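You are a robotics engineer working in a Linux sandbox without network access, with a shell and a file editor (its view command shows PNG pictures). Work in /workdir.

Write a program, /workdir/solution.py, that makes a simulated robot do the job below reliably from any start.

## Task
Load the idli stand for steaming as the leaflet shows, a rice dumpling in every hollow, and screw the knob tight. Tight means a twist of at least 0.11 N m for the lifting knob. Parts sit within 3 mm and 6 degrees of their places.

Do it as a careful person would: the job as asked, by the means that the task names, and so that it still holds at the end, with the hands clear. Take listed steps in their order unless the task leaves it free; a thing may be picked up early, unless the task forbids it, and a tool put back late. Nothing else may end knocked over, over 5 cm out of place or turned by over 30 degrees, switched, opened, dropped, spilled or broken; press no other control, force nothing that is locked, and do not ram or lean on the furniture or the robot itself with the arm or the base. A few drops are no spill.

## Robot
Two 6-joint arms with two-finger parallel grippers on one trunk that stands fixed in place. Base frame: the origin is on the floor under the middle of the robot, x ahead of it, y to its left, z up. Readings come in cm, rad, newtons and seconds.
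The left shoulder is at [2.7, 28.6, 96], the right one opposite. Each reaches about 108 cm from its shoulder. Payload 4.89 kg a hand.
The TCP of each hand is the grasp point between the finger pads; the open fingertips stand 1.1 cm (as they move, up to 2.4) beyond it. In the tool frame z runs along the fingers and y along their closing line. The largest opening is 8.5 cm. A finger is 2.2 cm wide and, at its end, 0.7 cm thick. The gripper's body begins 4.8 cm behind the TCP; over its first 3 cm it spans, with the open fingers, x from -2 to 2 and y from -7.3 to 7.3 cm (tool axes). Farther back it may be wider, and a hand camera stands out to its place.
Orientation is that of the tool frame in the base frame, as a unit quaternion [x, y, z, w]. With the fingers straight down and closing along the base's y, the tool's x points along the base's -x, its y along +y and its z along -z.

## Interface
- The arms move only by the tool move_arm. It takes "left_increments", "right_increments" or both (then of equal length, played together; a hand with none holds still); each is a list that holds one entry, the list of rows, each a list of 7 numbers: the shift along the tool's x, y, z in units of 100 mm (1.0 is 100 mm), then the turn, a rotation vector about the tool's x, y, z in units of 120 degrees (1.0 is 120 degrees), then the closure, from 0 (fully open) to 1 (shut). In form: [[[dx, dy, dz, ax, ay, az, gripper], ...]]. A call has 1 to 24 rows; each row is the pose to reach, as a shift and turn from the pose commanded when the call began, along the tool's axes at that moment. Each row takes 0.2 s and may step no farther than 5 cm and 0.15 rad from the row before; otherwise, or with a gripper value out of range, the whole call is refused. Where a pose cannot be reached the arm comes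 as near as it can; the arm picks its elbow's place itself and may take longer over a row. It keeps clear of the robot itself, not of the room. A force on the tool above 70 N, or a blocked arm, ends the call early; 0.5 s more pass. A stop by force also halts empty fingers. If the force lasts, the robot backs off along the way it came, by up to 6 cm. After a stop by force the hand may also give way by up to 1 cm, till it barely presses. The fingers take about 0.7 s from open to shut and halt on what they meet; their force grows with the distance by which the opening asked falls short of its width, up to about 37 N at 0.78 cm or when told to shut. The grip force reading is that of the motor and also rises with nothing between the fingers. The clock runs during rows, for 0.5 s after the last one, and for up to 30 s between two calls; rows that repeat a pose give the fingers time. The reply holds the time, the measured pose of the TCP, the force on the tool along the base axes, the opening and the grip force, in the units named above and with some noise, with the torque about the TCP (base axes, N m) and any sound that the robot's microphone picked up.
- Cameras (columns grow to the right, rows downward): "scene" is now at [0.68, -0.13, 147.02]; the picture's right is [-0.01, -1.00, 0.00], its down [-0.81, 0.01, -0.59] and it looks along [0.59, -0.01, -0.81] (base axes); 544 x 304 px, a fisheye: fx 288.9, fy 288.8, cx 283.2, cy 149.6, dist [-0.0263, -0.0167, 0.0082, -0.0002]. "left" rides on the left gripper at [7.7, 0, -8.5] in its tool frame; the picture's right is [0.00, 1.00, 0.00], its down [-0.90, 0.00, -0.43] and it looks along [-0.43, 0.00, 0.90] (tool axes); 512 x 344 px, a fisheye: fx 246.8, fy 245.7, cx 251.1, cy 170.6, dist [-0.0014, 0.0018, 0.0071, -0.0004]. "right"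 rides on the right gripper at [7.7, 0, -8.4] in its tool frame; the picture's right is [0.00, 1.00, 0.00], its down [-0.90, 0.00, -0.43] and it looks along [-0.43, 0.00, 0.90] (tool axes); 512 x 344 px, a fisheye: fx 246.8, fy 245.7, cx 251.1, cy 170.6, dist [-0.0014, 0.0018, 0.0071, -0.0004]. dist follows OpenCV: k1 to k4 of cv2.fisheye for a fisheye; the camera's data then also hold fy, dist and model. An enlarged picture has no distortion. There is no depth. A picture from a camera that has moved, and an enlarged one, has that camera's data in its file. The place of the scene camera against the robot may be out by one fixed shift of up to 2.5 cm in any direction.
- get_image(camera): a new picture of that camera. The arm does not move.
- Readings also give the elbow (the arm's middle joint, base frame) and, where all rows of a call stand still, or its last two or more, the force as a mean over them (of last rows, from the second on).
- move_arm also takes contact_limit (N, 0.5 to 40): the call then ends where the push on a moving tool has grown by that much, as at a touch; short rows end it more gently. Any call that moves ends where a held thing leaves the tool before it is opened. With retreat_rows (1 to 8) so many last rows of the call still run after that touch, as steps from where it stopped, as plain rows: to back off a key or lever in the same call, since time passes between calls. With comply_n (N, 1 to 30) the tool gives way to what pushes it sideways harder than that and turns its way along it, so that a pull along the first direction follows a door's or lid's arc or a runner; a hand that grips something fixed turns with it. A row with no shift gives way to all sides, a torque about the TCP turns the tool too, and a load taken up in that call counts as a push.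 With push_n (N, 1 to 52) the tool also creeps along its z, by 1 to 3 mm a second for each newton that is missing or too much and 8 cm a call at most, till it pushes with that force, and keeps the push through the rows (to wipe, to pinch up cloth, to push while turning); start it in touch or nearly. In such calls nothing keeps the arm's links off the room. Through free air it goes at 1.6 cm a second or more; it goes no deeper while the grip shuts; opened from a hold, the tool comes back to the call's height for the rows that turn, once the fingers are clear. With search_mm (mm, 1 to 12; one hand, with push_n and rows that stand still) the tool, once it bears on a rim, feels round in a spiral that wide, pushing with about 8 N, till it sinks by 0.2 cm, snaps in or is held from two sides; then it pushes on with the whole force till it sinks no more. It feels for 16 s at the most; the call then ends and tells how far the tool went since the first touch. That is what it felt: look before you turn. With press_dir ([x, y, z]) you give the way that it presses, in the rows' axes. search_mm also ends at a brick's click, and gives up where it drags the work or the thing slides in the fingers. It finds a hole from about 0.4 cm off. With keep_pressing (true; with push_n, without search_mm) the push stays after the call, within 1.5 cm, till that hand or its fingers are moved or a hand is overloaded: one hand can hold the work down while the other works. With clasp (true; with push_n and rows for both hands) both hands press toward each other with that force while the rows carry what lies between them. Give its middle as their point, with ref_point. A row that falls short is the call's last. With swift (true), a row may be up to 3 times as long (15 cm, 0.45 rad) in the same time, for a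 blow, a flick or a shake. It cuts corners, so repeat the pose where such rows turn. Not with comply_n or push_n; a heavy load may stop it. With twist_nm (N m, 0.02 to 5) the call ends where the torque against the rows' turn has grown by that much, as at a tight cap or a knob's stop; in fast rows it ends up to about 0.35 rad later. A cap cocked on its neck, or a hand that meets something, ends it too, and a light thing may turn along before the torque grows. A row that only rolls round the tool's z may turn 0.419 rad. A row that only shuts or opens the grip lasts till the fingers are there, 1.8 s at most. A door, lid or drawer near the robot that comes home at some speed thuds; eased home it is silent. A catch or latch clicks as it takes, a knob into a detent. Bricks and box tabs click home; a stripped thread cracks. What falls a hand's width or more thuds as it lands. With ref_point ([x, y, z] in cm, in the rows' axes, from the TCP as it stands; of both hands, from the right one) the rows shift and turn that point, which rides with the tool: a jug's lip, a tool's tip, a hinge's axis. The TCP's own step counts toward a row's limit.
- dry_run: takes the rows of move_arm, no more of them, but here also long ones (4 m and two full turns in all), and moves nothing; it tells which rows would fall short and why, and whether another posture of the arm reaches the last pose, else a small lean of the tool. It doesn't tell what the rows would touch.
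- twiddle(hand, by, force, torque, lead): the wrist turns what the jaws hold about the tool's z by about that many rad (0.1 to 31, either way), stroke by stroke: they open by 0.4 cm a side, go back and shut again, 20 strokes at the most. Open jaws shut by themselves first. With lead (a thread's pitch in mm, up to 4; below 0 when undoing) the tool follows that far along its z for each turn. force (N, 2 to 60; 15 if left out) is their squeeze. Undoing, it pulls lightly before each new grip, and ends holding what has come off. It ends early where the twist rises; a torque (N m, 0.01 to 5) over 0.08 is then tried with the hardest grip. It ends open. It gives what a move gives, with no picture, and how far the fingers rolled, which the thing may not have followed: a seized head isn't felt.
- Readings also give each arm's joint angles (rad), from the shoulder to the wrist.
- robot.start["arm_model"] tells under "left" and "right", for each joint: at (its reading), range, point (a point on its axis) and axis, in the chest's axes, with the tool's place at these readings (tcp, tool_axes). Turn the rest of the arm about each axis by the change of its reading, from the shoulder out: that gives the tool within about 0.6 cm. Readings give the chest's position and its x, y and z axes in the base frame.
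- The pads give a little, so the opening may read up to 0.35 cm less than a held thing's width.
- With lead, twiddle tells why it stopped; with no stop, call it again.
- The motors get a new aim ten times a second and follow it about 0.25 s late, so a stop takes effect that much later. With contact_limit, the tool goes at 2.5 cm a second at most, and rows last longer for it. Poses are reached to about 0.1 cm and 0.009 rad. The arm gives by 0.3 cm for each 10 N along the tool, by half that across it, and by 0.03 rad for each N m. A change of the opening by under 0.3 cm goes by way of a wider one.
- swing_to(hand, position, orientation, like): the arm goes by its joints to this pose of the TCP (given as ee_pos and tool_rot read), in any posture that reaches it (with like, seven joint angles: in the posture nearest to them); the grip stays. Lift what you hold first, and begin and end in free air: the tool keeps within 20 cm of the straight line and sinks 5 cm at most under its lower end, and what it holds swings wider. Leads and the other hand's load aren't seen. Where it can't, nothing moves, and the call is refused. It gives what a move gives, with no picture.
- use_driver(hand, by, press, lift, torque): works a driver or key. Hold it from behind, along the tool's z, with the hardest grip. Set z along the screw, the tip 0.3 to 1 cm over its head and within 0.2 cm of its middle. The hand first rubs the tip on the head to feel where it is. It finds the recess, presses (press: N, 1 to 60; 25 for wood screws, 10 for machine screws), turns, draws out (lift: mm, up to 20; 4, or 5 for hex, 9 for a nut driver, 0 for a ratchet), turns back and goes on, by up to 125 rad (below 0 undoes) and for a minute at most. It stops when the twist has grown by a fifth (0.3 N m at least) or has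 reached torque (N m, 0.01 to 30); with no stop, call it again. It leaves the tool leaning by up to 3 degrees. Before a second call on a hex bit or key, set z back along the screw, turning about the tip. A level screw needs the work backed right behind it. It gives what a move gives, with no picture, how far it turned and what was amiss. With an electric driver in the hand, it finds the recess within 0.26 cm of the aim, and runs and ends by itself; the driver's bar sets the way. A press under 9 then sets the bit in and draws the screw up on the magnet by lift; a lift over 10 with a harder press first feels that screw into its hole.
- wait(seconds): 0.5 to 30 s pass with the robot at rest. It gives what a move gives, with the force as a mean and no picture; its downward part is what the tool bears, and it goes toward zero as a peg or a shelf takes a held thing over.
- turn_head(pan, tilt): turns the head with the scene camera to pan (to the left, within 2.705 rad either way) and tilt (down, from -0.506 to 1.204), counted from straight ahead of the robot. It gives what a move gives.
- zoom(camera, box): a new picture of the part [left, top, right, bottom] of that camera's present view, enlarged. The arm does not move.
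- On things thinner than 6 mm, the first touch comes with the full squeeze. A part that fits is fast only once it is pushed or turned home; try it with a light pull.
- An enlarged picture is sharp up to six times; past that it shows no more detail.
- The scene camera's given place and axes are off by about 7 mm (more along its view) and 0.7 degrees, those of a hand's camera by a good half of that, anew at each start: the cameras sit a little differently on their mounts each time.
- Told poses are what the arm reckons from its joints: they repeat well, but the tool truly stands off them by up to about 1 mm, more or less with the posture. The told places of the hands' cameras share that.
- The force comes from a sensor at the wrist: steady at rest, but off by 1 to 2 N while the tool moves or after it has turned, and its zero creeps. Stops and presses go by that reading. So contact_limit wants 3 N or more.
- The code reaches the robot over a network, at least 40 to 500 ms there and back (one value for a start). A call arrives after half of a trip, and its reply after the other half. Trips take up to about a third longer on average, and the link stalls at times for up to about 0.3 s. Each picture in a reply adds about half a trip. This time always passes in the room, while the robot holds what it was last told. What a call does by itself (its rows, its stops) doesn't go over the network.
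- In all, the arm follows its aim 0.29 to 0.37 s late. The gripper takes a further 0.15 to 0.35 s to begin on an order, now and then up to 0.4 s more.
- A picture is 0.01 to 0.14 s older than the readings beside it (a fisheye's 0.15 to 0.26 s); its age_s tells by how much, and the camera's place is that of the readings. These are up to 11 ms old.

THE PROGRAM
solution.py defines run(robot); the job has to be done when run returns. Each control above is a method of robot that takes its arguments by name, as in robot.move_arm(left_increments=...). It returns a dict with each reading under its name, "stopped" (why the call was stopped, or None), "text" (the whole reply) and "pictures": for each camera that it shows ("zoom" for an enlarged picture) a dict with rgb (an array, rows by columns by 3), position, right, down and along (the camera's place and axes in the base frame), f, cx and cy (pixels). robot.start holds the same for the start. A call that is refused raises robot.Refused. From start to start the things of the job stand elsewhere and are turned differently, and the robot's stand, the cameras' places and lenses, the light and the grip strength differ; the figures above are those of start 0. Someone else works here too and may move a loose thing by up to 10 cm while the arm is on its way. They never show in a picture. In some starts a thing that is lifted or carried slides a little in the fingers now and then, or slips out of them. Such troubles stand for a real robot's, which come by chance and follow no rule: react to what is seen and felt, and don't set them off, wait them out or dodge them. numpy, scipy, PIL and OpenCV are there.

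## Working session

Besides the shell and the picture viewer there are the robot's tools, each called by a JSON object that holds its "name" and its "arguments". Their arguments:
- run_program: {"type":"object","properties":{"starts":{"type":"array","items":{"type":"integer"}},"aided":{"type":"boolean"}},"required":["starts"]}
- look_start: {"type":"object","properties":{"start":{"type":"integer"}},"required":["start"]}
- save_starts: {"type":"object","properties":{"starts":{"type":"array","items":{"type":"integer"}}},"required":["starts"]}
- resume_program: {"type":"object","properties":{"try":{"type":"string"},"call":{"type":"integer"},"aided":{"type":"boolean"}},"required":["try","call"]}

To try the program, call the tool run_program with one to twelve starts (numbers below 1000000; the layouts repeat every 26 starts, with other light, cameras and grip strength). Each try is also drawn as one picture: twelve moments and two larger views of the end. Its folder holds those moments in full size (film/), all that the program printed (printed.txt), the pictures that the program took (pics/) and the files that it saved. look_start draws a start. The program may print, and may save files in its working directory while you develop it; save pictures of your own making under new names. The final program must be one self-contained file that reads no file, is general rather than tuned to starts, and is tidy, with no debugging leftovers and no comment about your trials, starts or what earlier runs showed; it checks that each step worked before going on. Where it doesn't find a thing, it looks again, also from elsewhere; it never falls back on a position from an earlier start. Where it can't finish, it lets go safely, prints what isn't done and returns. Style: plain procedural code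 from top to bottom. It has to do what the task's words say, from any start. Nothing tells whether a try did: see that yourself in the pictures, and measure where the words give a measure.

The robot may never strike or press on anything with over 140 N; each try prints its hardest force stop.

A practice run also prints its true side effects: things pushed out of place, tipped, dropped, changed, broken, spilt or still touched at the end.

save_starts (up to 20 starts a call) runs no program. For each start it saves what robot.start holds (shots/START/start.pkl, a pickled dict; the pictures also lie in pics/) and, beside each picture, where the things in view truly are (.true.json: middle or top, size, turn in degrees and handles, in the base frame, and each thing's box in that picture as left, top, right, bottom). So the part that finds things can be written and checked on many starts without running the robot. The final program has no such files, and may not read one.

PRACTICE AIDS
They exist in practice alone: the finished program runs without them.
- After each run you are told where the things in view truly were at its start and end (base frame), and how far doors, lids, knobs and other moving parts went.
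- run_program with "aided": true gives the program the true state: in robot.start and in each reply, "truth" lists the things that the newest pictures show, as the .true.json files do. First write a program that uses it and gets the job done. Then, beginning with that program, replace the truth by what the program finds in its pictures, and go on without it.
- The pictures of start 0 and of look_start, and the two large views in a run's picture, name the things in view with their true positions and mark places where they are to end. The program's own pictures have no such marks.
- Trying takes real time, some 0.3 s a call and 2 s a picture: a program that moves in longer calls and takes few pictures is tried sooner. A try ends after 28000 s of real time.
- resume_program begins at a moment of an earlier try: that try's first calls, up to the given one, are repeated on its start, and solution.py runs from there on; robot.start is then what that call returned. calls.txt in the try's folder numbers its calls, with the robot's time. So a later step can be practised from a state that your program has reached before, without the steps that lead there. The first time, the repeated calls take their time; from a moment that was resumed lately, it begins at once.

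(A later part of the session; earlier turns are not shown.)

```bash
cd /workdir && sed -n 520,1000p solution.py
```

```text
def find_leaning(pics, base):
    """The place, axes and quality of a plate near base that may lean on something, from pictures from several sides."""
    bases = np.vstack([around(base + [0, 0, height], 4.6, 0.45) for height in np.arange(0, 4.3, 0.7)])
    starts, poses = [], []
    for axes in Rotation.from_rotvec(around(np.zeros(3), 0.65, 0.16)).as_matrix():
        scores = sum(rim_scores(pic, "plate", bases, axes) for pic in pics)
        starts.append((scores.max(), bases[np.argmax(scores)], axes))
    for _, base, axes in sorted(starts, key=lambda start: -start[0])[:6]:
        for pic in pics * 3:
            base, axes, _ = fit(pic, "rim", base, axes, TUMBLE, (0.6,))
        axes, qualities = turned_to_hollows(pics[1], base, axes), []
        for pic in pics * 4:
            base, axes, quality = fit(pic, "plate", base, axes, TUMBLE, (0.3,))
            qualities.append(quality)
        poses.append((base, axes, np.mean(qualities[-len(pics):])))
    return max(poses, key=lambda pose: pose[2])


def hollow_scores(pic, base, axes, knob=False):
    """For each hollow of a plate, how much it shows a cream ball lit from above; nan where it is hidden."""
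    scores = []
    for nest in hollows_of(base, axes, NEST_H):
        centre = nest + [0, 0, BALL_H]
        rings = centre + BALL_R * np.multiply.outer([0.4, 0.6, 0.8, 1.0], round_ways(pic, centre, 24))
        cream, light = np.percentile(sample(pic, "yellow", rings[:3]), 80), sample(pic, "colour", rings)[..., 2]
        shading = np.median(light[:2, 2:11]) - np.median(light[2:, 16:21])
        roundness = fit(pic, "dumpling", nest, np.eye(3), SLIDE, (0.45, 0.3))[2]
        to_knob = base + np.outer([3.5, 5.5], [0, 0, 1]) - centre
        hidden = knob and np.linalg.norm(np.cross(to_knob, unit(centre - pic["position"])), axis=1).min() < 2.4
        scores.append(np.nan if hidden else 10 * cream + roundness + shading / 4)
    return np.array(scores)


def shape_scores(steel, outside):
    """How well steel fills a shape and ends at its border; outside gives the distance out of the shape."""
    distance = outside(*np.meshgrid(*[np.arange(-24, 24.01, CELL)] * 2, indexing="ij"))
    inner, outer = (distance < -0.2) & (distance > -2.5), (distance > 0.2) & (distance < 1.6)
    return cv2.filter2D(steel, -1, inner / inner.sum() - outer / outer.sum(), borderType=cv2.BORDER_CONSTANT)


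def find_discs(steel, allowed, radius, least, count):
    """The places where discs best fit a map of the steel on the table."""
    scores = shape_scores(steel, lambda x, y: np.hypot(x, y) - radius) * allowed
    return [place for place, _ in peaks(scores, table_grid(0), 1.7 * radius, least, count)]


def find_foot(pics):
    return find_discs(covered(pics, "steel", table_grid(FOOT_H)), 1, FOOT_R, 0.55, 1)


def find_box(pics, half_depth, half_width, height):
    grid = table_grid(height)
    steel, found = covered(pics, "steel", grid), []
    for turn in np.arange(-18, 19, 3) * DEG:
        scores = shape_scores(steel, lambda x, y: outside_box(x, y, [0, 0, turn, half_depth, half_width]))
        found += [(score, [*at[:2], turn, half_depth, half_width]) for at, score in peaks(scores, grid, 1, 0.45, 1)]
    return max(found)[1] if found else None


def find_wall(pics):
    """The y of the table's right edge, which the wall stands close behind."""
    grid = table_grid(0)
    bare = np.mean(1 - covered(pics, "thing", grid)[grid[:, 0, 0] < 105], 0) > 0.5
    runs = np.convolve(bare, np.ones(8), "valid") == 8
    return grid[0, np.argmax(runs), 1]


def blob_scores(pic, kind, centres):
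    """How much more a round patch of the part's size looks like the part than its surroundings do."""
    ways, radius = round_ways(pic, centres, 14), BLOB[kind][0]
    core, inner, outer = [centres[:, None] + share * radius * ways for share in (0.4, 0.85, 1.25)]
    if kind == "knob":
        darker = ramp(sample(pic, "redness", outer) - sample(pic, "redness", inner), 0.05, 0.4)
        return darker.mean(1) * (sample(pic, "thing", core).mean(1) + sample(pic, kind, inner).mean(1)) / 2
    core, inner, outer = [sample(pic, kind, ring).mean(1) for ring in (core, inner, outer)]
    return (core + 2 * inner) / 3 - outer


def on_support(job, points):
    """The points set down on the table, or on the tray's floor where they are over it."""
    points = points.copy()
    points[..., 2] = TABLE
    if job["tray"] is not None:
        points[..., 2] += TRAY_FLOOR * (outside_box(points[..., 0], points[..., 1], job["tray"]) < -0.5)
    return points


def is_free(job, points):
    """Whether each point is over a part of the table that the leaflet, the stand and the known plates leave free."""
    x, y = points[..., 0], points[..., 1]
    free = (y > job["wall"] + 1) & (x > 59) & (x < 120)
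    if job["leaflet"] is not None:
        free &= outside_box(x - 8, y, np.add(job["leaflet"], [0, 0, 0, 8, 0])) > 0.8
    for centre in [thing["base"] for thing in job["things"] if thing["kind"] == "plate"]:
        free &= gap((x, y), centre) > PLATE_R + 0.3
    return free & (gap((x, y), job["stand"]) > (PLATE_R if job["plates"] else FOOT_R + 0.5))


def find_small(pics, kind, bases, count):
    """The likeliest of these places for so many small parts of a kind."""
    bases = bases[covered(pics, "thing", bases + [0, 0, BLOB[kind][1]]) > 0.2]
    if not (len(bases) and count):
        return []
    by_place = {}
    for pic in pics:
        scores = blob_scores(pic, kind, bases + [0, 0, BLOB[kind][1]])
        by_place.setdefault(tuple(pic["position"].round()), []).append(scores)
    scores = np.array([np.fmax.reduce(part) for part in by_place.values()])
    mean = np.nansum(scores, 0) / np.maximum(np.isfinite(scores).sum(0), 1)
    scores = np.nan_to_num(np.fmax.reduce(scores) + 2 * mean) / 3
    return [base for base, _ in peaks(scores, bases, 1.9 * BLOB[kind][0] + 0.2, 0.2, count)]


# ---------------------------------------------------------------- planning

def next_part(job):
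    """The leaflet's order: a plate, its three dumplings, then a spacer, or the knob on the third plate."""
    if job["plates"] == job["spacers"]:
        return "plate"
    if len(job["filled"]) < 3:
        return "dumpling"
    if job["plates"] < 3:
        return "spacer"
    return None if job["knobs"] else "knob"


def used(job, kind):
    """How many parts of a kind are on the stand."""
    return 3 * max(job["plates"] - 1, 0) + len(job["filled"]) if kind == "dumpling" else job[kind + "s"]


def seat(job):
    """Where the underside of the next part on the rod comes to rest; the knob stays up on the thread's start."""
    height = COLLAR_H + PLATE_H * job["plates"] + SPACER_H * job["spacers"] + THREAD_H * (job["plates"] == 3)
    return job["stand"] + [0, 0, height]


def top_plate(job):
    return job["stand"] + [0, 0, COLLAR_H + TIER * (job["plates"] - 1)]


def handy_yaw(job):
    """The turn of a plate that points one hollow at the right arm, so that none lies behind the rod."""
    way = shoulder("right") - job["stand"]
    return np.arctan2(way[1], way[0])


def part_posts(kind, base):
    shapes = {"dumpling": [(0, BALL_H, BALL_R)], "spacer": [(HUB_R, SPACER_H, 0)], "knob": [(KNOB_R, KNOB_H, 0)],
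              "plate": [(PLATE_R, 1.5, 0), (HUB_R, PLATE_H, 0)], "foot": [(FOOT_R, FOOT_H, 0), (ROD_R, ROD_H, 0)]}
    return [[base[0], base[1], radius, base[2] + top, rounding] for radius, top, rounding in shapes[kind]]


def obstacles(job, without=None):
    """Everything round on the table, as posts, but for one loose thing, the stand, its top plate's face or its knob."""
    posts = [post for thing in job["things"] if thing is not without
             for post in part_posts(thing["kind"], thing["base"])]
    if without != "stand":
        posts += part_posts("foot", job["stand"])
    if job["knobs"] and without != "knob":
        posts += part_posts("knob", seat(job))
    if job["plates"] and without != "stand":
        posts += part_posts("plate", top_plate(job) - [0, 0, 1.2 * (without == "face")])[:1]
        for nest in hollows_of(top_plate(job), turned(job["yaw"]), NEST_H)[sorted(job["filled"])]:
            posts += part_posts("dumpling", nest)
    return posts


def opening_for(kind):
    return GRIP[kind][2] + 2 * PLAY


def grip_poses(kind, base, headings, leans):
    return poses_at(base + [0, 0, GRIP[kind][1]], GRIP[kind][0], headings, leans)


def grip_scores(job, hand, kind, poses, rise, posts):
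    """How well the open hand can go down to each grip from a height and shut; over 0 if it can."""
    spare = np.minimum(posture(hand, poses)[0], posture(hand, raised(poses, rise))[0])
    scores = np.full(len(poses), -9.0)
    reached = np.flatnonzero(spare > 0.3)
    if len(reached):
        poses, balls = poses[reached], hand_balls(opening_for(kind))
        room = np.min([clearance(job, hand, raised(poses, height), balls, posts) for height in (0, 2, 5, 8, rise)]
                      + [clearance(job, hand, poses, hand_balls(GRIP[kind][2]), posts) + 0.2], 0)
        scores[reached] = np.where(room > 0.05, 1 + np.minimum(room, 0.7), room - 0.05) - 0.1 / spare[reached]
    return scores


def rate_grips(job, hand, kind, base, rise, leans, posts):
    """Grips on a part for each lean and heading, with their scores; those that strain the arm least are preferred."""
    poses = grip_poses(kind, base, straight_heading(hand, base) + HEADINGS, leans)
    scores = grip_scores(job, hand, kind, poses, rise, posts).reshape(len(leans), -1)
    dislike = 0.02 * np.arange(len(leans)) + np.maximum(leans - 38 * DEG, 0)
    return poses.reshape(len(leans), -1, 5), scores - 0.12 * np.abs(HEADINGS) - dislike[:, None]


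def rise_over_rod(base):
    """How far over its place a part must be for it and the fingertips to clear the rod."""
    return TABLE + ROD_H + 1.3 - base[2]


def plan_transfer(job, hand, kind, thing, target, turn=None):
    """The best grip at a thing and at its target, at one lean, with its score (over 0: it can be done).

    With turn, the heading is to change by that much, give or take thirds of a circle.
    """
    leans = np.array(LEANS[kind]) * DEG
    picks, pick_scores = rate_grips(job, hand, kind, thing["base"], HOVER, leans, obstacles(job, thing))
    puts, put_scores = rate_grips(job, hand, kind, target, rise_over_rod(target), leans, obstacles(job, "face"))
    a, b = pick_scores[:, :, None], put_scores[:, None]
    scores = 0.8 * np.minimum(a, b) + 0.1 * (a + b)
    if turn is not None:
        left = np.abs(wrap(turn - puts[:, None, :, 3] + picks[:, :, None, 3], THIRD))
        scores = scores * np.where(scores > 0, np.where(left < 2.1 * DEG, 1, 0.4 - 0.3 * left), 1)
    lean, pick, put = np.unravel_index(np.argmax(scores), scores.shape)
    return scores[lean, pick, put], picks[lean, pick], puts[lean, put]


def rate_low_grips(job, hand, thing, spot, step):
    """Grips of many headings and leans with the fingertips' lowest corner just over a spot, and their scores."""
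    straight = straight_heading(hand, spot)
    headings = step * (np.round(straight / step) + np.arange(-int(2.6 / step), int(2.6 / step) + 1))
    poses = poses_at(spot, np.array([0, 0, 2.3]), headings, np.arange(-60, 51, 5) * DEG)
    poses[:, 2] += 0.2 + 1.1 * np.abs(np.sin(poses[:, 4]))
    scores = grip_scores(job, hand, thing["kind"], poses, HOVER, obstacles(job, thing))
    dislike = 0.15 * np.abs(poses[:, 3] - straight) + 0.3 * poses[:, 4] ** 2
    return poses, np.where(scores > 0, scores, 5 * scores - 2) - dislike


def plan_righting(job, hand, thing, axis):
    """The score, the hand and the grips for putting a fallen part upright on a free spot, or else laying it there."""
    picks, here = rate_low_grips(job, hand, thing, thing["base"], 6 * DEG)
    across = np.abs(axes_of(picks)[..., 1] @ axis)
    here[(across > 0.05) & (across < 0.998)] = -99
    spots = table_grid(0, 1.0)
    x, y = spots[..., 0], spots[..., 1]
    spots = on_support(job, spots[(x > 65) & (x < 90) & (y < 12) & (gap((x, y), thing["base"]) > 6)])
    merits = np.minimum(distances(job, spots, obstacles(job, thing)), 8) - 0.15 * gap(spots.T, shoulder(hand))
    rated = [rate_low_grips(job, hand, thing, spot, 15 * DEG) for spot, _ in peaks(merits + 30, spots, 9, 0, 3)]
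    puts, there = map(np.concatenate, zip(*rated))
    outward, upward = [axis @ axes_of(picks) @ axes_of(puts)[:, row].T for row in (0, 2)]
    if thing["kind"] == "spacer":
        outward, upward = -np.abs(outward), np.abs(upward)
    tilt = np.arccos(np.clip(upward, -1, 1))
    scores = here[:, None] + there - np.minimum(4 * tilt, 1.9 + 2 * np.abs(tilt - np.pi / 2) + 0.4 * outward)
    pick, put = np.unravel_index(np.argmax(scores), scores.shape)
    return scores[pick, put], hand, picks[pick], puts[put]


def plan_lifting(job, hand, thing):
    """The score, the hand and the grip for a leaning plate's hub, and the lean that makes the plate level."""
    axis, plans = thing["axes"][:, 2], []
    for heading, lean in itertools.product(straight_heading(hand, thing["base"]) + HEADINGS, LEANS["plate"]):
        pitch, roll = np.arcsin(bearing(heading + np.array([0, np.pi / 2])) @ axis)
        hub = thing["base"] + GRIP["plate"][1] * axis + [0, 0, 0.1 + 2.4 * abs(roll)]
        pick = poses_at(hub, GRIP["plate"][0], heading, lean * DEG - pitch)
        score = grip_scores(job, hand, "plate", pick, HOVER, obstacles(job, thing))[0]
        plans.append((score * np.exp(-3 * abs(roll) - 0.01 * abs(lean - 32)), hand, pick[0], lean * DEG))
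    return max(plans, key=lambda plan: plan[0])


def load_balls(kind, lean):
    """The part in the hand as balls in the tool frame."""
    balls = {"dumpling": [[0, 0, BALL_H, BALL_R]], "spacer": [[0, 0, 1.0, 1.3]], "knob": [[0, 0, 1.8, 1.9]]}.get(kind)
    if balls is None:
        balls = [[*(share * (PLATE_R - 0.7) * out + [0, 0, 0.8]), 0.9] for out in spokes(24) for share in (0.5, 1)]
    balls = np.array(balls, float)
    balls[:, :3] = GRIP[kind][0] + (balls[:, :3] - [0, 0, GRIP[kind][1]]) @ axes_of(np.array([0, 0, 0, 0, lean]))
    return balls


def plan_way(job, hand, start, goal, balls, posts):
    """A clear way between two poses. By choice it is low at the lower end and level for some way at the higher one."""
    low, high = sorted([start, goal], key=lambda pose: pose[2])
    corner = high + (low - high) * min(20 / (gap(low, high) + 1e-6), 1)
    corner[2] = high[2]
    bends = np.array([corner, (corner + high) / 2][::1 if low is start else -1])
    needed = min(1.5, *clearance(job, hand, np.array([start, goal]), balls, posts)) - 0.1
    chance = np.random.default_rng(0)
    for spread in np.linspace(0, 1, 600):
        way = bends + spread * (chance.normal(size=(2, 5)) * [12, 12, 7, 0.4, 0.15] + [-8, 0, 3, 0, 0])
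        path = along_path([start, *way, goal], 1.5)
        if (way[:, 2].min() >= low[2] and way[:, 0].min() > 40 and posture(hand, path)[0].min() > 0
                and clearance(job, hand, path, balls, posts).min() > needed):
            return [*way, goal]
    raise RuntimeError(f"there is no clear way for the {hand} hand")


def stand_spot(job):
    """The nearest free spot where both arms reach the stand and one can turn the knob; at best its own place."""
    spots = np.vstack([job["stand"], table_grid(0, 0.5).reshape(-1, 3)])
    left, right = [gap(spots.T, shoulder(hand)) for hand in ("left", "right")]
    strain = np.maximum(left - 100, 0) + np.maximum(right - 92, 0)
    margin = np.min([104.5 - left, 96 - right, UPRIGHT_REACH - np.minimum(left, right), spots[:, 0] - 68], 0)
    if margin[0] > -0.6:
        return spots[0]
    room, shift = distances(job, spots, obstacles(job, "stand")), gap(spots.T, job["stand"])
    cost = shift + 3 * np.maximum(shift - 4.3, 0) + 1.5 * strain + 3 * np.maximum(PLATE_R + 2.2 - room, 0)
    return spots[np.argmin(np.where((margin > 0) & (room > PLATE_R + 0.3), cost, np.inf))]


# ---------------------------------------------------------------- looking about

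def look(job, hand, box=None):
    """A picture from a hand's camera, whole or a box of it enlarged."""
    if box is None:
        raw = job["robot"].get_image(camera=hand)["pictures"][hand]
    else:
        raw = job["robot"].zoom(camera=hand, box=box)["pictures"]["zoom"]
    pic = mounted(prepared(raw, tool_axes(job, hand)), job["mount"][hand])
    return toned(pic, job["table"][hand]) if hand in job["table"] else pic


def holding(job):
    return job["held"] is not None and abs(job["now"][job["hand"] + "_grip_width"] - GRIP[job["held"]][2]) < 0.35


def go(job, hand, poses):
    """Move through free air."""
    stopped = move(job, hand, poses)
    if job["held"] and not holding(job):
        raise RuntimeError(f"the {job['held']} slipped out of the fingers")
    if stopped:
        raise RuntimeError(f"the {hand} hand was stopped on its way")


def travel(job, hand, goal):
    """Take the hand and its load to a pose on a clear way."""
    start, balls = pose_of(job, hand), hand_balls(job["now"][hand + "_grip_width"])
    if gap(start, goal) < 0.3 and np.abs(start - goal)[2:].max() < 0.2:
        return
    if job["held"] and hand == job["hand"]:
        balls = np.vstack([balls, load_balls(job["held"], goal[4])])
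    go(job, hand, plan_way(job, hand, start, goal, balls, obstacles(job)))


def take_over(job, hand):
    """Make room for this hand, and go by its own measure of the stand."""
    travel(job, OTHER[hand], REST[OTHER[hand]])
    job["stand"] = job["axis"].get(hand, job["stand"])


def view(job, hand, target, aside, lean, slant, height):
    """A picture of a target from that side, slant (in degrees) and height, or from as near to there as the arm gets."""
    balls, posts = hand_balls(FULL_OPENING), obstacles(job)
    for easing in np.linspace(0, 1, 21):
        heading = straight_heading(hand, target) + aside * DEG * (1 - easing)
        eye = target + [0, 0, height] - bearing(heading) * height * np.tan((slant + easing * (58 - slant)) * DEG)
        pose = poses_at(eye, CAMERA, heading, (lean + easing * (40 - lean)) * DEG)
        if posture(hand, pose)[0][0] > 1 and clearance(job, hand, pose, balls, posts)[0] > 2:
            travel(job, hand, pose[0])
            break
    return look(job, hand)


def stand_is_at(job, base, share=1.0):
    shift = share * (base - job["stand"]) * [1, 1, 0]
    job["stand"] = job["stand"] + shift
    job["axis"] = {hand: axis + shift for hand, axis in job["axis"].items()}


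def nearer_hand(job, base):
    """Hand the work over to the calibrated hand that is nearer to a place."""
    hand = min(job["axis"], key=lambda hand: gap(shoulder(hand), base))
    take_over(job, hand)
    return hand


def note(job, kind, base, axes, doubt=0):
    """List a loose part. A place where one was sought in vain is doubted."""
    doubt += sum(gap(base, place) < 1.5 for place in job["missed"][kind])
    job["things"].append({"kind": kind, "base": base, "axes": axes, "doubt": doubt})


def note_plates(job, pics, loose):
    """List the loose plates. Unless all plainly lie flat, each patch of steel is looked at from three sides."""
    grid = table_grid(1.6)
    steel, allowed = covered(pics, "steel", grid), is_free(job, grid)
    poses = [max((plate_pose(pic, place) for pic in pics), key=lambda pose: pose[2])
             for place in find_discs(steel, allowed, PLATE_R, 0.55, loose)]
    if sum(quality > 0.4 for _, _, quality in poses) == loose and not job["missed"]["plate"]:
        for base, axes, _ in poses:
            note(job, "plate", base, axes)
        return
    if job["tray"] is not None:
        steel *= outside_box(grid[..., 0], grid[..., 1], job["tray"]) > 0.5
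    for _ in range(loose + 3):
        places = find_discs(steel * is_free(job, grid), allowed, PLATE_R, 0.1, 1)
        if not places or len(job["things"]) == loose:
            return
        hand = nearer_hand(job, places[0])
        base, axes, quality = find_leaning([view(job, hand, places[0], *side) for side in CLOSE_VIEWS], places[0])
        allowed &= gap((grid[..., 0], grid[..., 1]), places[0]) > 4
        if axes[2, 2] > np.cos(2.5 * DEG) and base[2] < TABLE + 0.35:
            base[2] = TABLE
        if quality > 0.33 and all(gap(base, other["base"]) > 1.5 for other in job["things"]):
            note(job, "plate", base, axes)


def take_stock(job, pics):
    """Note where the leaflet, the tray and the loose parts are."""
    job["leaflet"] = find_box(pics, LEAFLET_DEPTH / 2, LEAFLET_WIDTH / 2, 0) or job["leaflet"]
    job["tray"], job["things"] = find_box(pics, TRAY_SIDE / 2, TRAY_SIDE / 2, 1.0) or job["tray"], []
    note_plates(job, pics, COUNT["plate"] - job["plates"])
    bases = on_support(job, table_grid(0, 0.3))
    bases = bases[is_free(job, bases) & (bases[..., 1] < 38)]
    for kind in BLOB:
        loose = COUNT[kind] - used(job, kind)
        for rank, base in enumerate(find_small(pics, kind, bases, loose and loose + len(job["missed"][kind]))):
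            note(job, kind, base, np.eye(3), 0.5 * (rank >= loose))


def close_pictures(job):
    """Pictures of all parts of the table from above, with the fingers blanked out."""
    pics = []
    for hand, spots in SURVEY_SPOTS.items():
        take_over(job, hand)
        for spot in spots:
            pic = view(job, hand, np.array([*spot, TABLE]), 0, 18, 25, 33)
            pic["rgb"][FINGERS_ROW:] = pic["colour"][FINGERS_ROW:] = np.nan
            pics.append(toned(pic, job["table"][hand]))
    return pics


def first_look(job):
    """Find the wall, the leaflet and the bare stand in enlarged pictures from the hands' places of rest."""
    for hand in SIDE:
        go(job, hand, [raised(pose_of(job, hand), 5), REST[hand]])
    pics = []
    for hand in SIDE:
        own = [look(job, hand, box) for box in SURVEY_BOXES[hand]]
        job["table"][hand] = table_colour(own)
        pics += [toned(pic, job["table"][hand]) for pic in own]
    job["wall"], job["leaflet"] = find_wall(pics), find_box(pics, LEAFLET_DEPTH / 2, LEAFLET_WIDTH / 2, 0)
    found = find_foot(pics) or find_foot(close_pictures(job))
    if not found:
        raise RuntimeError("the stand was not found")
    job["stand"] = job["origin"] = found[0]


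def calibrate(job, hand):
    """Find how the hand's camera sits on its mount, and the stand's axis, from views of the foot from several sides."""
    take_over(job, hand)
    pics = {}
    for side in CALIBRATION_VIEWS * 3:
        pics[side] = view(job, hand, job["stand"], *side)
        base, _, quality = find_round(pics[side], "foot", job["stand"], 11)
        if quality > 0.45 and gap(base, job["stand"]) > 2:
            stand_is_at(job, base)
            pics = {}
        if len(pics) == len(CALIBRATION_VIEWS):
            mount, base, quality = fit_mount(list(pics.values()), job["stand"])
            if quality > 0.55 and np.abs(mount[:3]).max() < 2:
                job["mount"][hand], job["axis"][hand], job["stand"] = mount, base, base
                return
    raise RuntimeError("the stand's foot could not be measured")


def measure(job, pic, thing):
    """Set a loose thing's place from a close picture. Tells whether it is there."""
    kind = thing["kind"]
    if kind == "plate":
        base, axes, quality = find_round(pic, kind, thing["base"], 2)
    else:
        found = find_small([pic], kind, on_support(job, around(thing["base"], 2, 0.125)), 1)
        if not found:
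            return False
        starts, reaches = (around(found[0], 1.6, 0.3), (0.3, 0.3)) if kind == "spacer" else (found, (0.6, 0.4, 0.3))
        base, axes, quality = max((fit(pic, kind, at, np.eye(3), SLIDE, reaches) for at in starts),
                                  key=lambda pose: pose[2])
    there = quality > (0.6 if kind == "spacer" else 0.42)
    if there:
        thing.update(base=base, axes=axes)
    return there


def examine(job, thing):
    """Set the place of a spacer or the knob from enlarged pictures from three sides. Gives its axis if it is there."""
    hand, pics = nearer_hand(job, thing["base"]), []
```

```bash
cd /workdir && sed -n 1000,1471p solution.py
```

```text
    hand, pics = nearer_hand(job, thing["base"]), []
    for side in CLOSE_VIEWS:
        pic = view(job, hand, thing["base"], *side)
        middle = np.clip(project(pic, thing["base"] + [0, 0, 1.2]), 48, np.array(pic["rgb"].shape[1::-1]) - 48)
        pics.append(look(job, hand, [int(pixel) for pixel in (*(middle - 48), *(middle + 48))]))
    for found in find_small(pics, thing["kind"], on_support(job, around(thing["base"], 2.5, 0.25)), 1):
        quality, base, axis = resting_pose(pics, thing["kind"], on_support(job, around(found, 2, 0.15)))
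        if quality > 0.46:
            thing.update(base=base, doubt=0)
            return axis
    job["missed"][thing["kind"]].append(thing["base"])
    thing["doubt"] += 1
    return None


def check_stand(job, pic):
    """Make sure that the stand is where it was, and follow small shifts. Gives its top plate's place and axes."""
    if job["plates"]:
        base, axes, quality = fit(pic, "plate", top_plate(job), turned(job["yaw"]), ROCK)
    else:
        base, axes, quality = fit(pic, "foot", job["stand"], np.eye(3), SLIDE)
    covered_up = job["held"] == "plate"
    if quality < (0.1 if covered_up else 0.25) or gap(base, job["stand"]) > 0.8:
        raise RuntimeError("the stand is not seen where it was")
    if not covered_up:
        stand_is_at(job, base, 1 - 0.15 / max(gap(base, job["stand"]), 0.15))
        job["yaw"] += wrap(yaw_of(axes) - job["yaw"])
    return base, axes


def count_if_on_rod(job, pic, kind):
    """Look for the next plate, spacer or knob in its place on the rod, and count it if it is there."""
    if kind == "plate":
        base, axes, quality = find_round(pic, kind, seat(job), 0.9)
        there = quality > 0.34 and gap(base, job["stand"]) < 1.2
        if there:
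            job["below"] += wrap(job["yaw"] - job["below"], THIRD) / max(job["plates"], 1)
            job.update(yaw=yaw_of(axes), filled=set(), turns=0)
    else:
        scores = blob_scores(pic, kind, around(seat(job) + [0, 0, BLOB[kind][1]], 0.8, 0.2))
        there = np.nan_to_num(scores).max() > (0.58 if kind == "knob" else 0.18)
    job[kind + "s"] += bool(there)
    return there


def inspect_stand(job, hand):
    """Find the stand from above, even if it has been moved, and see what is on it."""
    take_over(job, hand)
    job["knobs"], scores = 0, []
    for aside in (0, 45, -45, 20, -20):
        pic = view(job, hand, top_plate(job) if job["plates"] else job["stand"], aside, 20, 32, 27)
        awaited = "knob" if job["plates"] == 3 and not job["knobs"] else next_part(job)
        if awaited in ("plate", "spacer", "knob") and not job["held"]:
            count_if_on_rod(job, pic, awaited)
        if job["plates"]:
            base, axes, quality = fit(pic, "plate", *find_round(pic, "plate", top_plate(job), 11)[:2], ROCK, (0.4, 0.3))
        else:
            base, axes, quality = find_round(pic, "foot", job["stand"], 11)
        if quality < 0.3:
            continue
        turn, moved = wrap(yaw_of(axes) - job["yaw"], THIRD), gap(base, job["stand"]) > 1
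        job["yaw"], job["below"] = job["yaw"] + turn, job["below"] + turn * moved
        stand_is_at(job, base, 1 if moved else 1 / (len(scores) + 1))
        scores = [] if moved else scores + [hollow_scores(pic, base, turned(job["yaw"]), job["knobs"])]
        if len(scores) == 2:
            if job["plates"] > job["spacers"]:
                mean = (np.fmax(*scores) + np.fmin(*scores)) / 2
                job["filled"] |= set(np.flatnonzero(mean > FILLED))
                job["filled"] -= set(np.flatnonzero(mean < FILLED - 0.1))
            return
    raise RuntimeError("the stand was not found")


# ---------------------------------------------------------------- handling

def let_go(job, pose):
    """Open the fingers a little and draw the hand straight up to a pose."""
    set_fingers(job, job["hand"], opening_for(job["held"]) - 0.3)
    job["held"] = None
    go(job, job["hand"], [pose])


def take_hold(job, hand, kind, pose):
    """Go down gently to a grip from above it and shut the fingers."""
    job["hand"], start = hand, pose_of(job, hand)
    go(job, hand, [raised(pose, 4)])
    job["held"] = kind
    if not move(job, hand, [pose], step=1, contact_limit=5) or pose_of(job, hand)[2] < pose[2] + 0.25:
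        set_fingers(job, hand, GRIP[kind][2] - (0.6 if kind == "dumpling" else 1.5))
    if not holding(job):
        let_go(job, start)
        raise RuntimeError(f"the fingers did not get hold of the {kind}")


def hover(job, hand, kind, pose):
    """Bring a hand to a pose, opened for a part."""
    take_over(job, hand)
    set_fingers(job, hand, opening_for(kind))
    travel(job, hand, pose)


def lower(job, pose, limit=6):
    """Let the load down till it bears on something. Gives how far over the pose that was."""
    move(job, job["hand"], [raised(pose, -0.4)], step=1, contact_limit=limit)
    return pose_of(job, job["hand"])[2] - pose[2]


def choose(job, kind, target, yaw):
    """The two grips, the hand and the thing for the next part; things near the stand go first."""
    things = sorted((thing for thing in job["things"] if thing["kind"] == kind),
                    key=lambda thing: (thing["doubt"], gap(thing["base"], job["stand"])))
    plans = []
    for thing in things:
        for hand in ("left", "right") if kind == "plate" else ("right", "left"):
            turn = None if yaw is None else yaw - yaw_of(thing["axes"])
            plans.append((*plan_transfer(job, hand, kind, thing, target, turn), hand, thing))
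            if plans[-1][0] > 1.45:
                break
        if max(plan[0] for plan in plans) > 1:
            break
    best = max(plans, key=lambda plan: plan[0] / (1 + 8 * plan[-1]["doubt"]), default=[0])
    if best[0] <= 0:
        raise RuntimeError(f"no {kind} was found where a hand can take it")
    return best[1:]


def fetch(job, kind, target, yaw=None):
    """Pick up a part for a place on the stand. Gives the heading and lean to put it there with."""
    for _ in range(5):
        pick, put, hand, thing = choose(job, kind, target, yaw)
        hover(job, hand, kind, raised(pick, HOVER))
        expected = thing["base"]
        if not measure(job, look(job, hand), thing):
            job["missed"][kind].append(expected)
            raise RuntimeError(f"the {kind} is not where it was seen")
        pick = grip_poses(kind, thing["base"], pick[3], pick[4])
        score = grip_scores(job, hand, kind, pick, HOVER, obstacles(job, thing))[0]
        if gap(expected, thing["base"]) < (0.8 if score > 1.2 else 0.2):
            break
    job["missed"][kind].append(thing["base"])
    take_hold(job, hand, kind, pick[0])
    job["missed"][kind].pop()
    job["things"], job["origin"] = [other for other in job["things"] if other is not thing], thing["base"]
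    go(job, hand, [raised(pick[0], 5)])
    if yaw is not None:
        put[3] += np.clip(wrap(yaw - yaw_of(thing["axes"]) - put[3] + pick[0, 3], THIRD), -3 * DEG, 3 * DEG)
    return put[3:]


def set_down(job):
    """Put the load back on the table, at the free spot nearest to where it came from."""
    hand, kind = job["hand"], job["held"]
    take_over(job, hand)
    radius, lean, allowed = PLATE_R if kind == "plate" else KNOB_R, pose_of(job, hand)[4:], 1.2
    spots = on_support(job, around(job["origin"], 45, 1.5))
    spots = spots[(spots[:, 0] > 60 + radius) & (spots[:, 1] < 42 - radius) & (spots[:, 2] == TABLE)]
    for spot in sorted(spots, key=lambda spot: gap(spot, job["origin"])):
        if allowed > 4 or distances(job, spot, obstacles(job)) < radius + 0.3:
            continue
        poses, scores = rate_grips(job, hand, kind, spot, HOVER, lean, obstacles(job))
        if scores.max() > 0.8:
            pose = poses[0, np.argmax(scores)]
            travel(job, hand, raised(pose, 6))
            if lower(job, pose, 4) < allowed:
                return let_go(job, raised(pose, HOVER))
            go(job, hand, [raised(pose, HOVER)])
            job["things"].append({"kind": "dumpling", "base": spot})
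            allowed += 1
    raise RuntimeError(f"the {kind} could not be set down")


def lay_flat(job, thing):
    """Take a plate off what it leans on, and set it down level."""
    score, hand, pick, lean = max((plan_lifting(job, hand, thing) for hand in job["axis"]), key=lambda plan: plan[0])
    if score <= 0:
        raise RuntimeError("a leaning plate is out of reach")
    hover(job, hand, "plate", raised(pick, HOVER))
    take_hold(job, hand, "plate", pick)
    go(job, hand, [raised(pick, 8), np.array([*raised(pick, 8)[:4], lean])])
    set_down(job)


def stand_up(job, thing):
    """If a spacer or the knob has fallen over, put it upright on a free spot. Tells whether it was there at all."""
    for _ in range(4):
        axis = examine(job, thing)
        if axis is None or axis[2] > 0.9:
            return axis is not None
        plans = [plan_righting(job, hand, thing, axis) for hand in job["axis"]]
        score, hand, pick, put = max(plans, key=lambda plan: plan[0])
        if score < -6:
            break
        hover(job, hand, thing["kind"], raised(pick, HOVER))
        take_hold(job, hand, thing["kind"], pick)
        job["origin"] = thing["base"] = on_support(job, put[:3] + 2.3 * axes_of(put)[:, 2])
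        go(job, hand, [raised(pick, 6)])
        travel(job, hand, raised(put, 6))
        lower(job, put, 3)
        let_go(job, raised(put, HOVER))
    thing["doubt"] = 2
    return True


def find_rod(job, kind, pose):
    """Lower a part on to the rod, feeling for it where it does not go on at once. Tells whether it reached its seat."""
    hand, short = job["hand"], lower(job, pose)
    if kind == "knob":
        highest = short
        for ahead, aside in DABS[1:3] + DABS:
            if short < max(0.28, highest - 0.28) or not holding(job):
                return holding(job)
            spot = pose + [*(ahead * bearing(pose[3]) + aside * bearing(pose[3] + np.pi / 2)), 0, 0]
            go(job, hand, [raised(pose_of(job, hand), highest + 0.4 - short), raised(spot, highest + 0.4)])
            short = lower(job, spot)
            highest = max(highest, short)
        return False
    for width in (5, 9):
        if short < 0.6 or not holding(job):
            break
        down = tool_axes(job, hand).T @ [0, 0, -1]
        send(job, hand, [[0] * 6] * 3, push_n=6, search_mm=width, press_dir=down.tolist())
        short = lower(job, np.array([*pose_of(job, hand)[:2], *pose[2:]]))
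    return short < 1.2 and holding(job)


def thread(job, kind):
    """Put a plate, a spacer or the knob on the rod."""
    yaw = job["yaw"] if job["plates"] else handy_yaw(job)
    grip = fetch(job, kind, seat(job), yaw if kind == "plate" else None)
    hand, rise = job["hand"], rise_over_rod(seat(job))
    travel(job, hand, raised(grip_poses(kind, seat(job), *grip)[0], rise))
    check_stand(job, look(job, hand))
    pose = grip_poses(kind, seat(job), *grip)[0]
    go(job, hand, [raised(pose, rise - 0.6)])
    if not find_rod(job, kind, pose):
        raise RuntimeError(f"the {kind} did not go on the rod")
    let_go(job, np.array([*pose_of(job, hand)[:2], pose[2] + max(rise, 7), *grip]))
    job["rolled"], pic = 0.0, look(job, hand)
    if not count_if_on_rod(job, pic, kind):
        raise RuntimeError(f"the {kind} is not seen on the rod")
    job["grip"] = grip - [job["yaw"], 0]
    check_stand(job, pic)


def askew(job):
    """The turn that would bring the top plate's hollows over those below, if it is worth making now."""
    if job["plates"] == job["spacers"] or job["knobs"] or job["turns"] >= 6:
        return 0
    if job["plates"] == 1:
        turn, bearable = wrap(handy_yaw(job) - job["yaw"], THIRD), (20, 35, 60, 60)
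    else:
        turn, bearable = wrap(job["below"] - job["yaw"], THIRD), (1.5, 5, 2.5, 2)
    return turn if abs(turn) > bearable[len(job["filled"])] * DEG else 0


def turn_plate(job):
    """Turn the top plate on the rod. Its hub has eight flats; gripping two of them squarely does not disturb it."""
    job["turns"] += 1
    turn, rise = np.clip(askew(job), -30 * DEG, 30 * DEG), max(rise_over_rod(top_plate(job)), 7)
    square, lean, plans = job["grip"][0] + job["yaw"], job["grip"][1], []
    for hand in SIDE:
        straight = straight_heading(hand, job["stand"])
        headings = square + 3 * DEG * (np.round((straight - square) / (3 * DEG)) + np.arange(-32, 33))
        ends = [grip_poses("plate", top_plate(job), headings + part, lean) for part in (0, turn / 2, turn)]
        scores = np.min([grip_scores(job, hand, "plate", poses, rise, obstacles(job, "face")) for poses in ends], 0)
        dislike = 2 * np.abs(wrap(headings - square, 45 * DEG)) + 0.1 * np.abs(headings - straight)
        scores = np.where(scores > 0, scores + 1 - dislike + 0.3 * (hand == job["hand"]), -1)
        plans.append((scores.max(), hand, headings[np.argmax(scores)]))
    score, hand, heading = max(plans)
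    if score < 0:
        return
    take_over(job, hand)
    pick, put = grip_poses("plate", top_plate(job), [heading, heading + turn], lean)
    hover(job, hand, "plate", raised(pick, rise))
    take_hold(job, hand, "plate", pick)
    move(job, hand, along_path([pick, raised(put, 0.1)], 1, 0.04))
    let_go(job, raised(put, rise))
    job["yaw"] += turn
    check_stand(job, look(job, hand))
    job["grip"] = put[3:] - [job["yaw"], 0]


def fill_hollow(job):
    """Lay a dumpling in the empty hollow that is farthest away."""
    nests = hollows_of(top_plate(job), turned(job["yaw"]), NEST_H + DROP)
    number = max({0, 1, 2} - job["filled"], key=lambda number: gap(nests[number], shoulder("right")))
    grip = fetch(job, "dumpling", nests[number])
    hand, rise = job["hand"], rise_over_rod(nests[number])
    travel(job, hand, raised(grip_poses("dumpling", nests[number], *grip)[0], rise))
    nest = hollows_of(*check_stand(job, look(job, hand)), NEST_H + DROP)[number]
    pose = grip_poses("dumpling", nest, *grip)[0]
    go(job, hand, [raised(pose, rise)])
    short = lower(job, raised(pose, 0.4), 4) + 0.4
    if 2 < short < 4 and holding(job):
        job["filled"].add(number)
    if short > 1 or not holding(job):
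        raise RuntimeError("the dumpling did not get down to its hollow")
    let_go(job, raised(pose, max(rise, 9)))
    job["filled"].add(number)
    pic = look(job, hand)
    if hollow_scores(pic, *check_stand(job, pic), job["knobs"])[number] < FILLED:
        raise RuntimeError("the dumpling is not seen in its hollow")


def shift_stand(job, spot):
    """Lift the stand by its rod and set it a little nearer, where both arms can work on it."""
    leans, posts, plans = np.array(LEANS["foot"]) * DEG, obstacles(job, "stand"), []
    above = [0, 0, np.clip(seat(job)[2] - TABLE - 10.4, 0, 3.4)]
    for hand in job["axis"]:
        picks, here = rate_grips(job, hand, "foot", job["stand"] + above, 7, leans, posts)
        there = rate_grips(job, hand, "foot", spot + above, 7, leans, posts)[1]
        best = np.unravel_index(np.argmax(np.minimum(here, there)), here.shape)
        plans.append((np.minimum(here, there)[best], hand, tuple(picks[best][3:])))
    score, hand, grip = max(plans)
    if score <= 0:
        raise RuntimeError("the stand is out of reach")
    hover(job, hand, "foot", raised(grip_poses("foot", job["stand"] + above, *grip)[0], 7))
    check_stand(job, look(job, hand))
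    pick, put = [grip_poses("foot", base + above, *grip)[0] for base in (job["stand"], spot)]
    swept = job["stand"] + np.linspace(0, 1, 20)[:, None] * (spot - job["stand"])
    lift = 1.0 if distances(job, swept, posts).min() > (PLATE_R if job["plates"] else FOOT_R) + 0.3 else 4.5
    take_hold(job, hand, "foot", pick)
    move(job, hand, [raised(pick, lift), raised(put, lift)], step=0.6)
    if holding(job):
        lower(job, np.array([*pose_of(job, hand)[:2], *put[2:]]))
    stand_is_at(job, job["stand"] + (pose_of(job, hand) - pick)[:3])
    let_go(job, raised(pose_of(job, hand), 7))
    inspect_stand(job, hand)


def twist_after(job, hand, turn):
    """Turn the upright hand a little clockwise and read the twist on it."""
    send(job, hand, [[0, 0, 0, 0, 0, turn / THIRD]] * (3 if turn else 1))
    return job["now"][hand + "_ft_torque"][2]


def screw_knob(job):
    """Run the knob down its thread, then turn it on in small steps till the mean of the twists read is enough."""
    sunk = [0, 0, 0.1 - min(job["rolled"] * PITCH_MM / (20 * np.pi), THREAD_H)]
    posts = obstacles(job, "knob")
    plans = [(hand, *rate_grips(job, hand, "knob", seat(job) + sunk, 4.5, np.zeros(1), posts)) for hand in SIDE]
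    hand, poses, scores = max(plans, key=lambda plan: plan[2].max())
    grip = poses[0, np.argmax(scores), 3:]
    job["hand"] = hand
    hover(job, hand, "knob", raised(grip_poses("knob", seat(job) + sunk, *grip)[0], 4.5))
    check_stand(job, look(job, hand))
    if move(job, hand, grip_poses("knob", seat(job) + sunk, *grip), step=1, contact_limit=5):
        raise RuntimeError("the fingers did not get round the knob")
    for _ in range(6):
        job["now"] = job["robot"].twiddle(hand=hand, by=14, force=15, torque=0.07, lead=PITCH_MM)
        job["rolled"] += job["now"].get("fingers rolled", 0)
        seated = "twist" in (job["now"]["stopped"] or "") and job["rolled"] > 25
        if seated:
            break
    set_fingers(job, hand, opening_for("knob"))
    if not seated:
        raise RuntimeError("the knob did not run down its thread")
    go(job, hand, [np.array([*pose_of(job, hand)[:3], grip[0] + 0.4, 0])])
    zero = np.mean([twist_after(job, hand, 0) for _ in range(4)])
    job["held"], twists = "knob", [0.0] * 4
    set_fingers(job, hand, GRIP["knob"][2] - 1.5)
    while len(twists) < 26 and holding(job) and np.mean(twists[-4:]) < TWIST_AIM:
        twists.append(twist_after(job, hand, 0.04) - zero)
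    job["twist"] = np.convolve(twists, np.full(4, 0.25)).max()
    let_go(job, raised(pose_of(job, hand), 5))
    if job["twist"] < TWIST_LEAST:
        raise RuntimeError("the knob did not come tight")


# ---------------------------------------------------------------- the job

def free_hand(job):
    """Open a hand that has lost its load, and draw it up clear of the rod."""
    hand = job["hand"]
    if job["held"] and not holding(job):
        set_fingers(job, hand, opening_for(job["held"]))
        job["held"] = None
    pose = pose_of(job, hand)
    if pose[2] < TABLE + ROD_H + 7:
        move(job, hand, [raised(pose, TABLE + ROD_H + 7 - pose[2])])


def get_bearings(job):
    """Find the stand and everything loose, at the start and after any setback."""
    free_hand(job)
    if job["axis"]:
        inspect_stand(job, OTHER[job["hand"]] if job["held"] else "right")
    else:
        first_look(job)
        calibrate(job, "right")
    if job["held"]:
        set_down(job)
    kind = next_part(job)
    for _ in range(3 if kind else 0):
        take_stock(job, close_pictures(job))
        leaning = [thing for thing in job["things"] if thing["kind"] == "plate" and thing["base"][2] > TABLE + 0.01]
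        if not leaning:
            break
        lay_flat(job, max(leaning, key=lambda thing: thing["base"][2]))
    if kind in RESTS:
        loose = COUNT[kind] - used(job, kind)
        for thing in job["things"]:
            if thing["kind"] == kind and loose:
                loose -= stand_up(job, thing)


def next_step(job):
    spot, kind = stand_spot(job), next_part(job)
    if kind and gap(spot, job["stand"]) > 0 and job["shifts"] < 4:
        job["shifts"] += 1
        shift_stand(job, spot)
    elif "left" not in job["axis"]:
        calibrate(job, "left")
    elif askew(job):
        turn_plate(job)
    elif kind == "dumpling":
        fill_hollow(job)
    elif kind:
        thread(job, kind)
    else:
        screw_knob(job)


def load_stand(job):
    """Work step by step; after a setback look at everything anew. Gives the last setback if too many come in a row."""
    setbacks, sure, most = 0, False, 0
    while job["twist"] < TWIST_LEAST:
        try:
            if not sure:
                get_bearings(job)
            sure = True
            next_step(job)
        except (RuntimeError, job["robot"].Refused) as trouble:
            setbacks, sure = setbacks + 1, False
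            if setbacks == PATIENCE:
                return trouble
            print(f"Looking again, as {trouble}.")
        done = sum(used(job, kind) for kind in COUNT)
        if done > most:
            setbacks, most = 0, done
    return None


def run(robot):
    job = {
        # The robot: its last readings, what it holds and where that came from.
        "robot": robot, "now": robot.start, "closure": {"left": 0, "right": 0},
        "hand": "left", "held": None, "origin": None,
        # For each hand's camera: how it sits, the table's colour and the stand's axis as it sees them.
        "mount": {hand: np.zeros(6) for hand in SIDE}, "table": {}, "axis": {},
        # The room. Until they are seen, the wall counts as near and the stand as far out of the way.
        "wall": -68.0, "stand": np.array([200, 0, TABLE]), "leaflet": None, "tray": None,
        "things": [], "missed": {kind: [] for kind in COUNT},
        # The work so far: the parts on the stand, the turn of its top plate and of those below, the knob.
        "shifts": 0, "plates": 0, "spacers": 0, "knobs": 0, "filled": set(),
        "yaw": 0.0, "below": 0.0, "turns": 0, "grip": np.array([0, 36 * DEG]), "rolled": 0.0, "twist": 0.0}
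    trouble = load_stand(job)
    if trouble:
        tally = ", ".join(f"{used(job, kind)} of {COUNT[kind]} {kind}s" for kind in COUNT)
        print(f"Not done, as {trouble}. The knob is not tight, and the stand holds {tally}.")
    else:
        print(f"The stand is loaded, and the knob took a twist of {job['twist']:.2f} N m.")
    try:
        if holding(job):
            above = pose_of(job, job["hand"])
            lower(job, raised(above, TABLE + 2 - above[2]), 4)
            let_go(job, above)
        free_hand(job)
        for hand in SIDE:
            travel(job, hand, REST[hand])
    except (RuntimeError, robot.Refused) as trouble:
        print(f"The hands are not back at rest, as {trouble}.")
```

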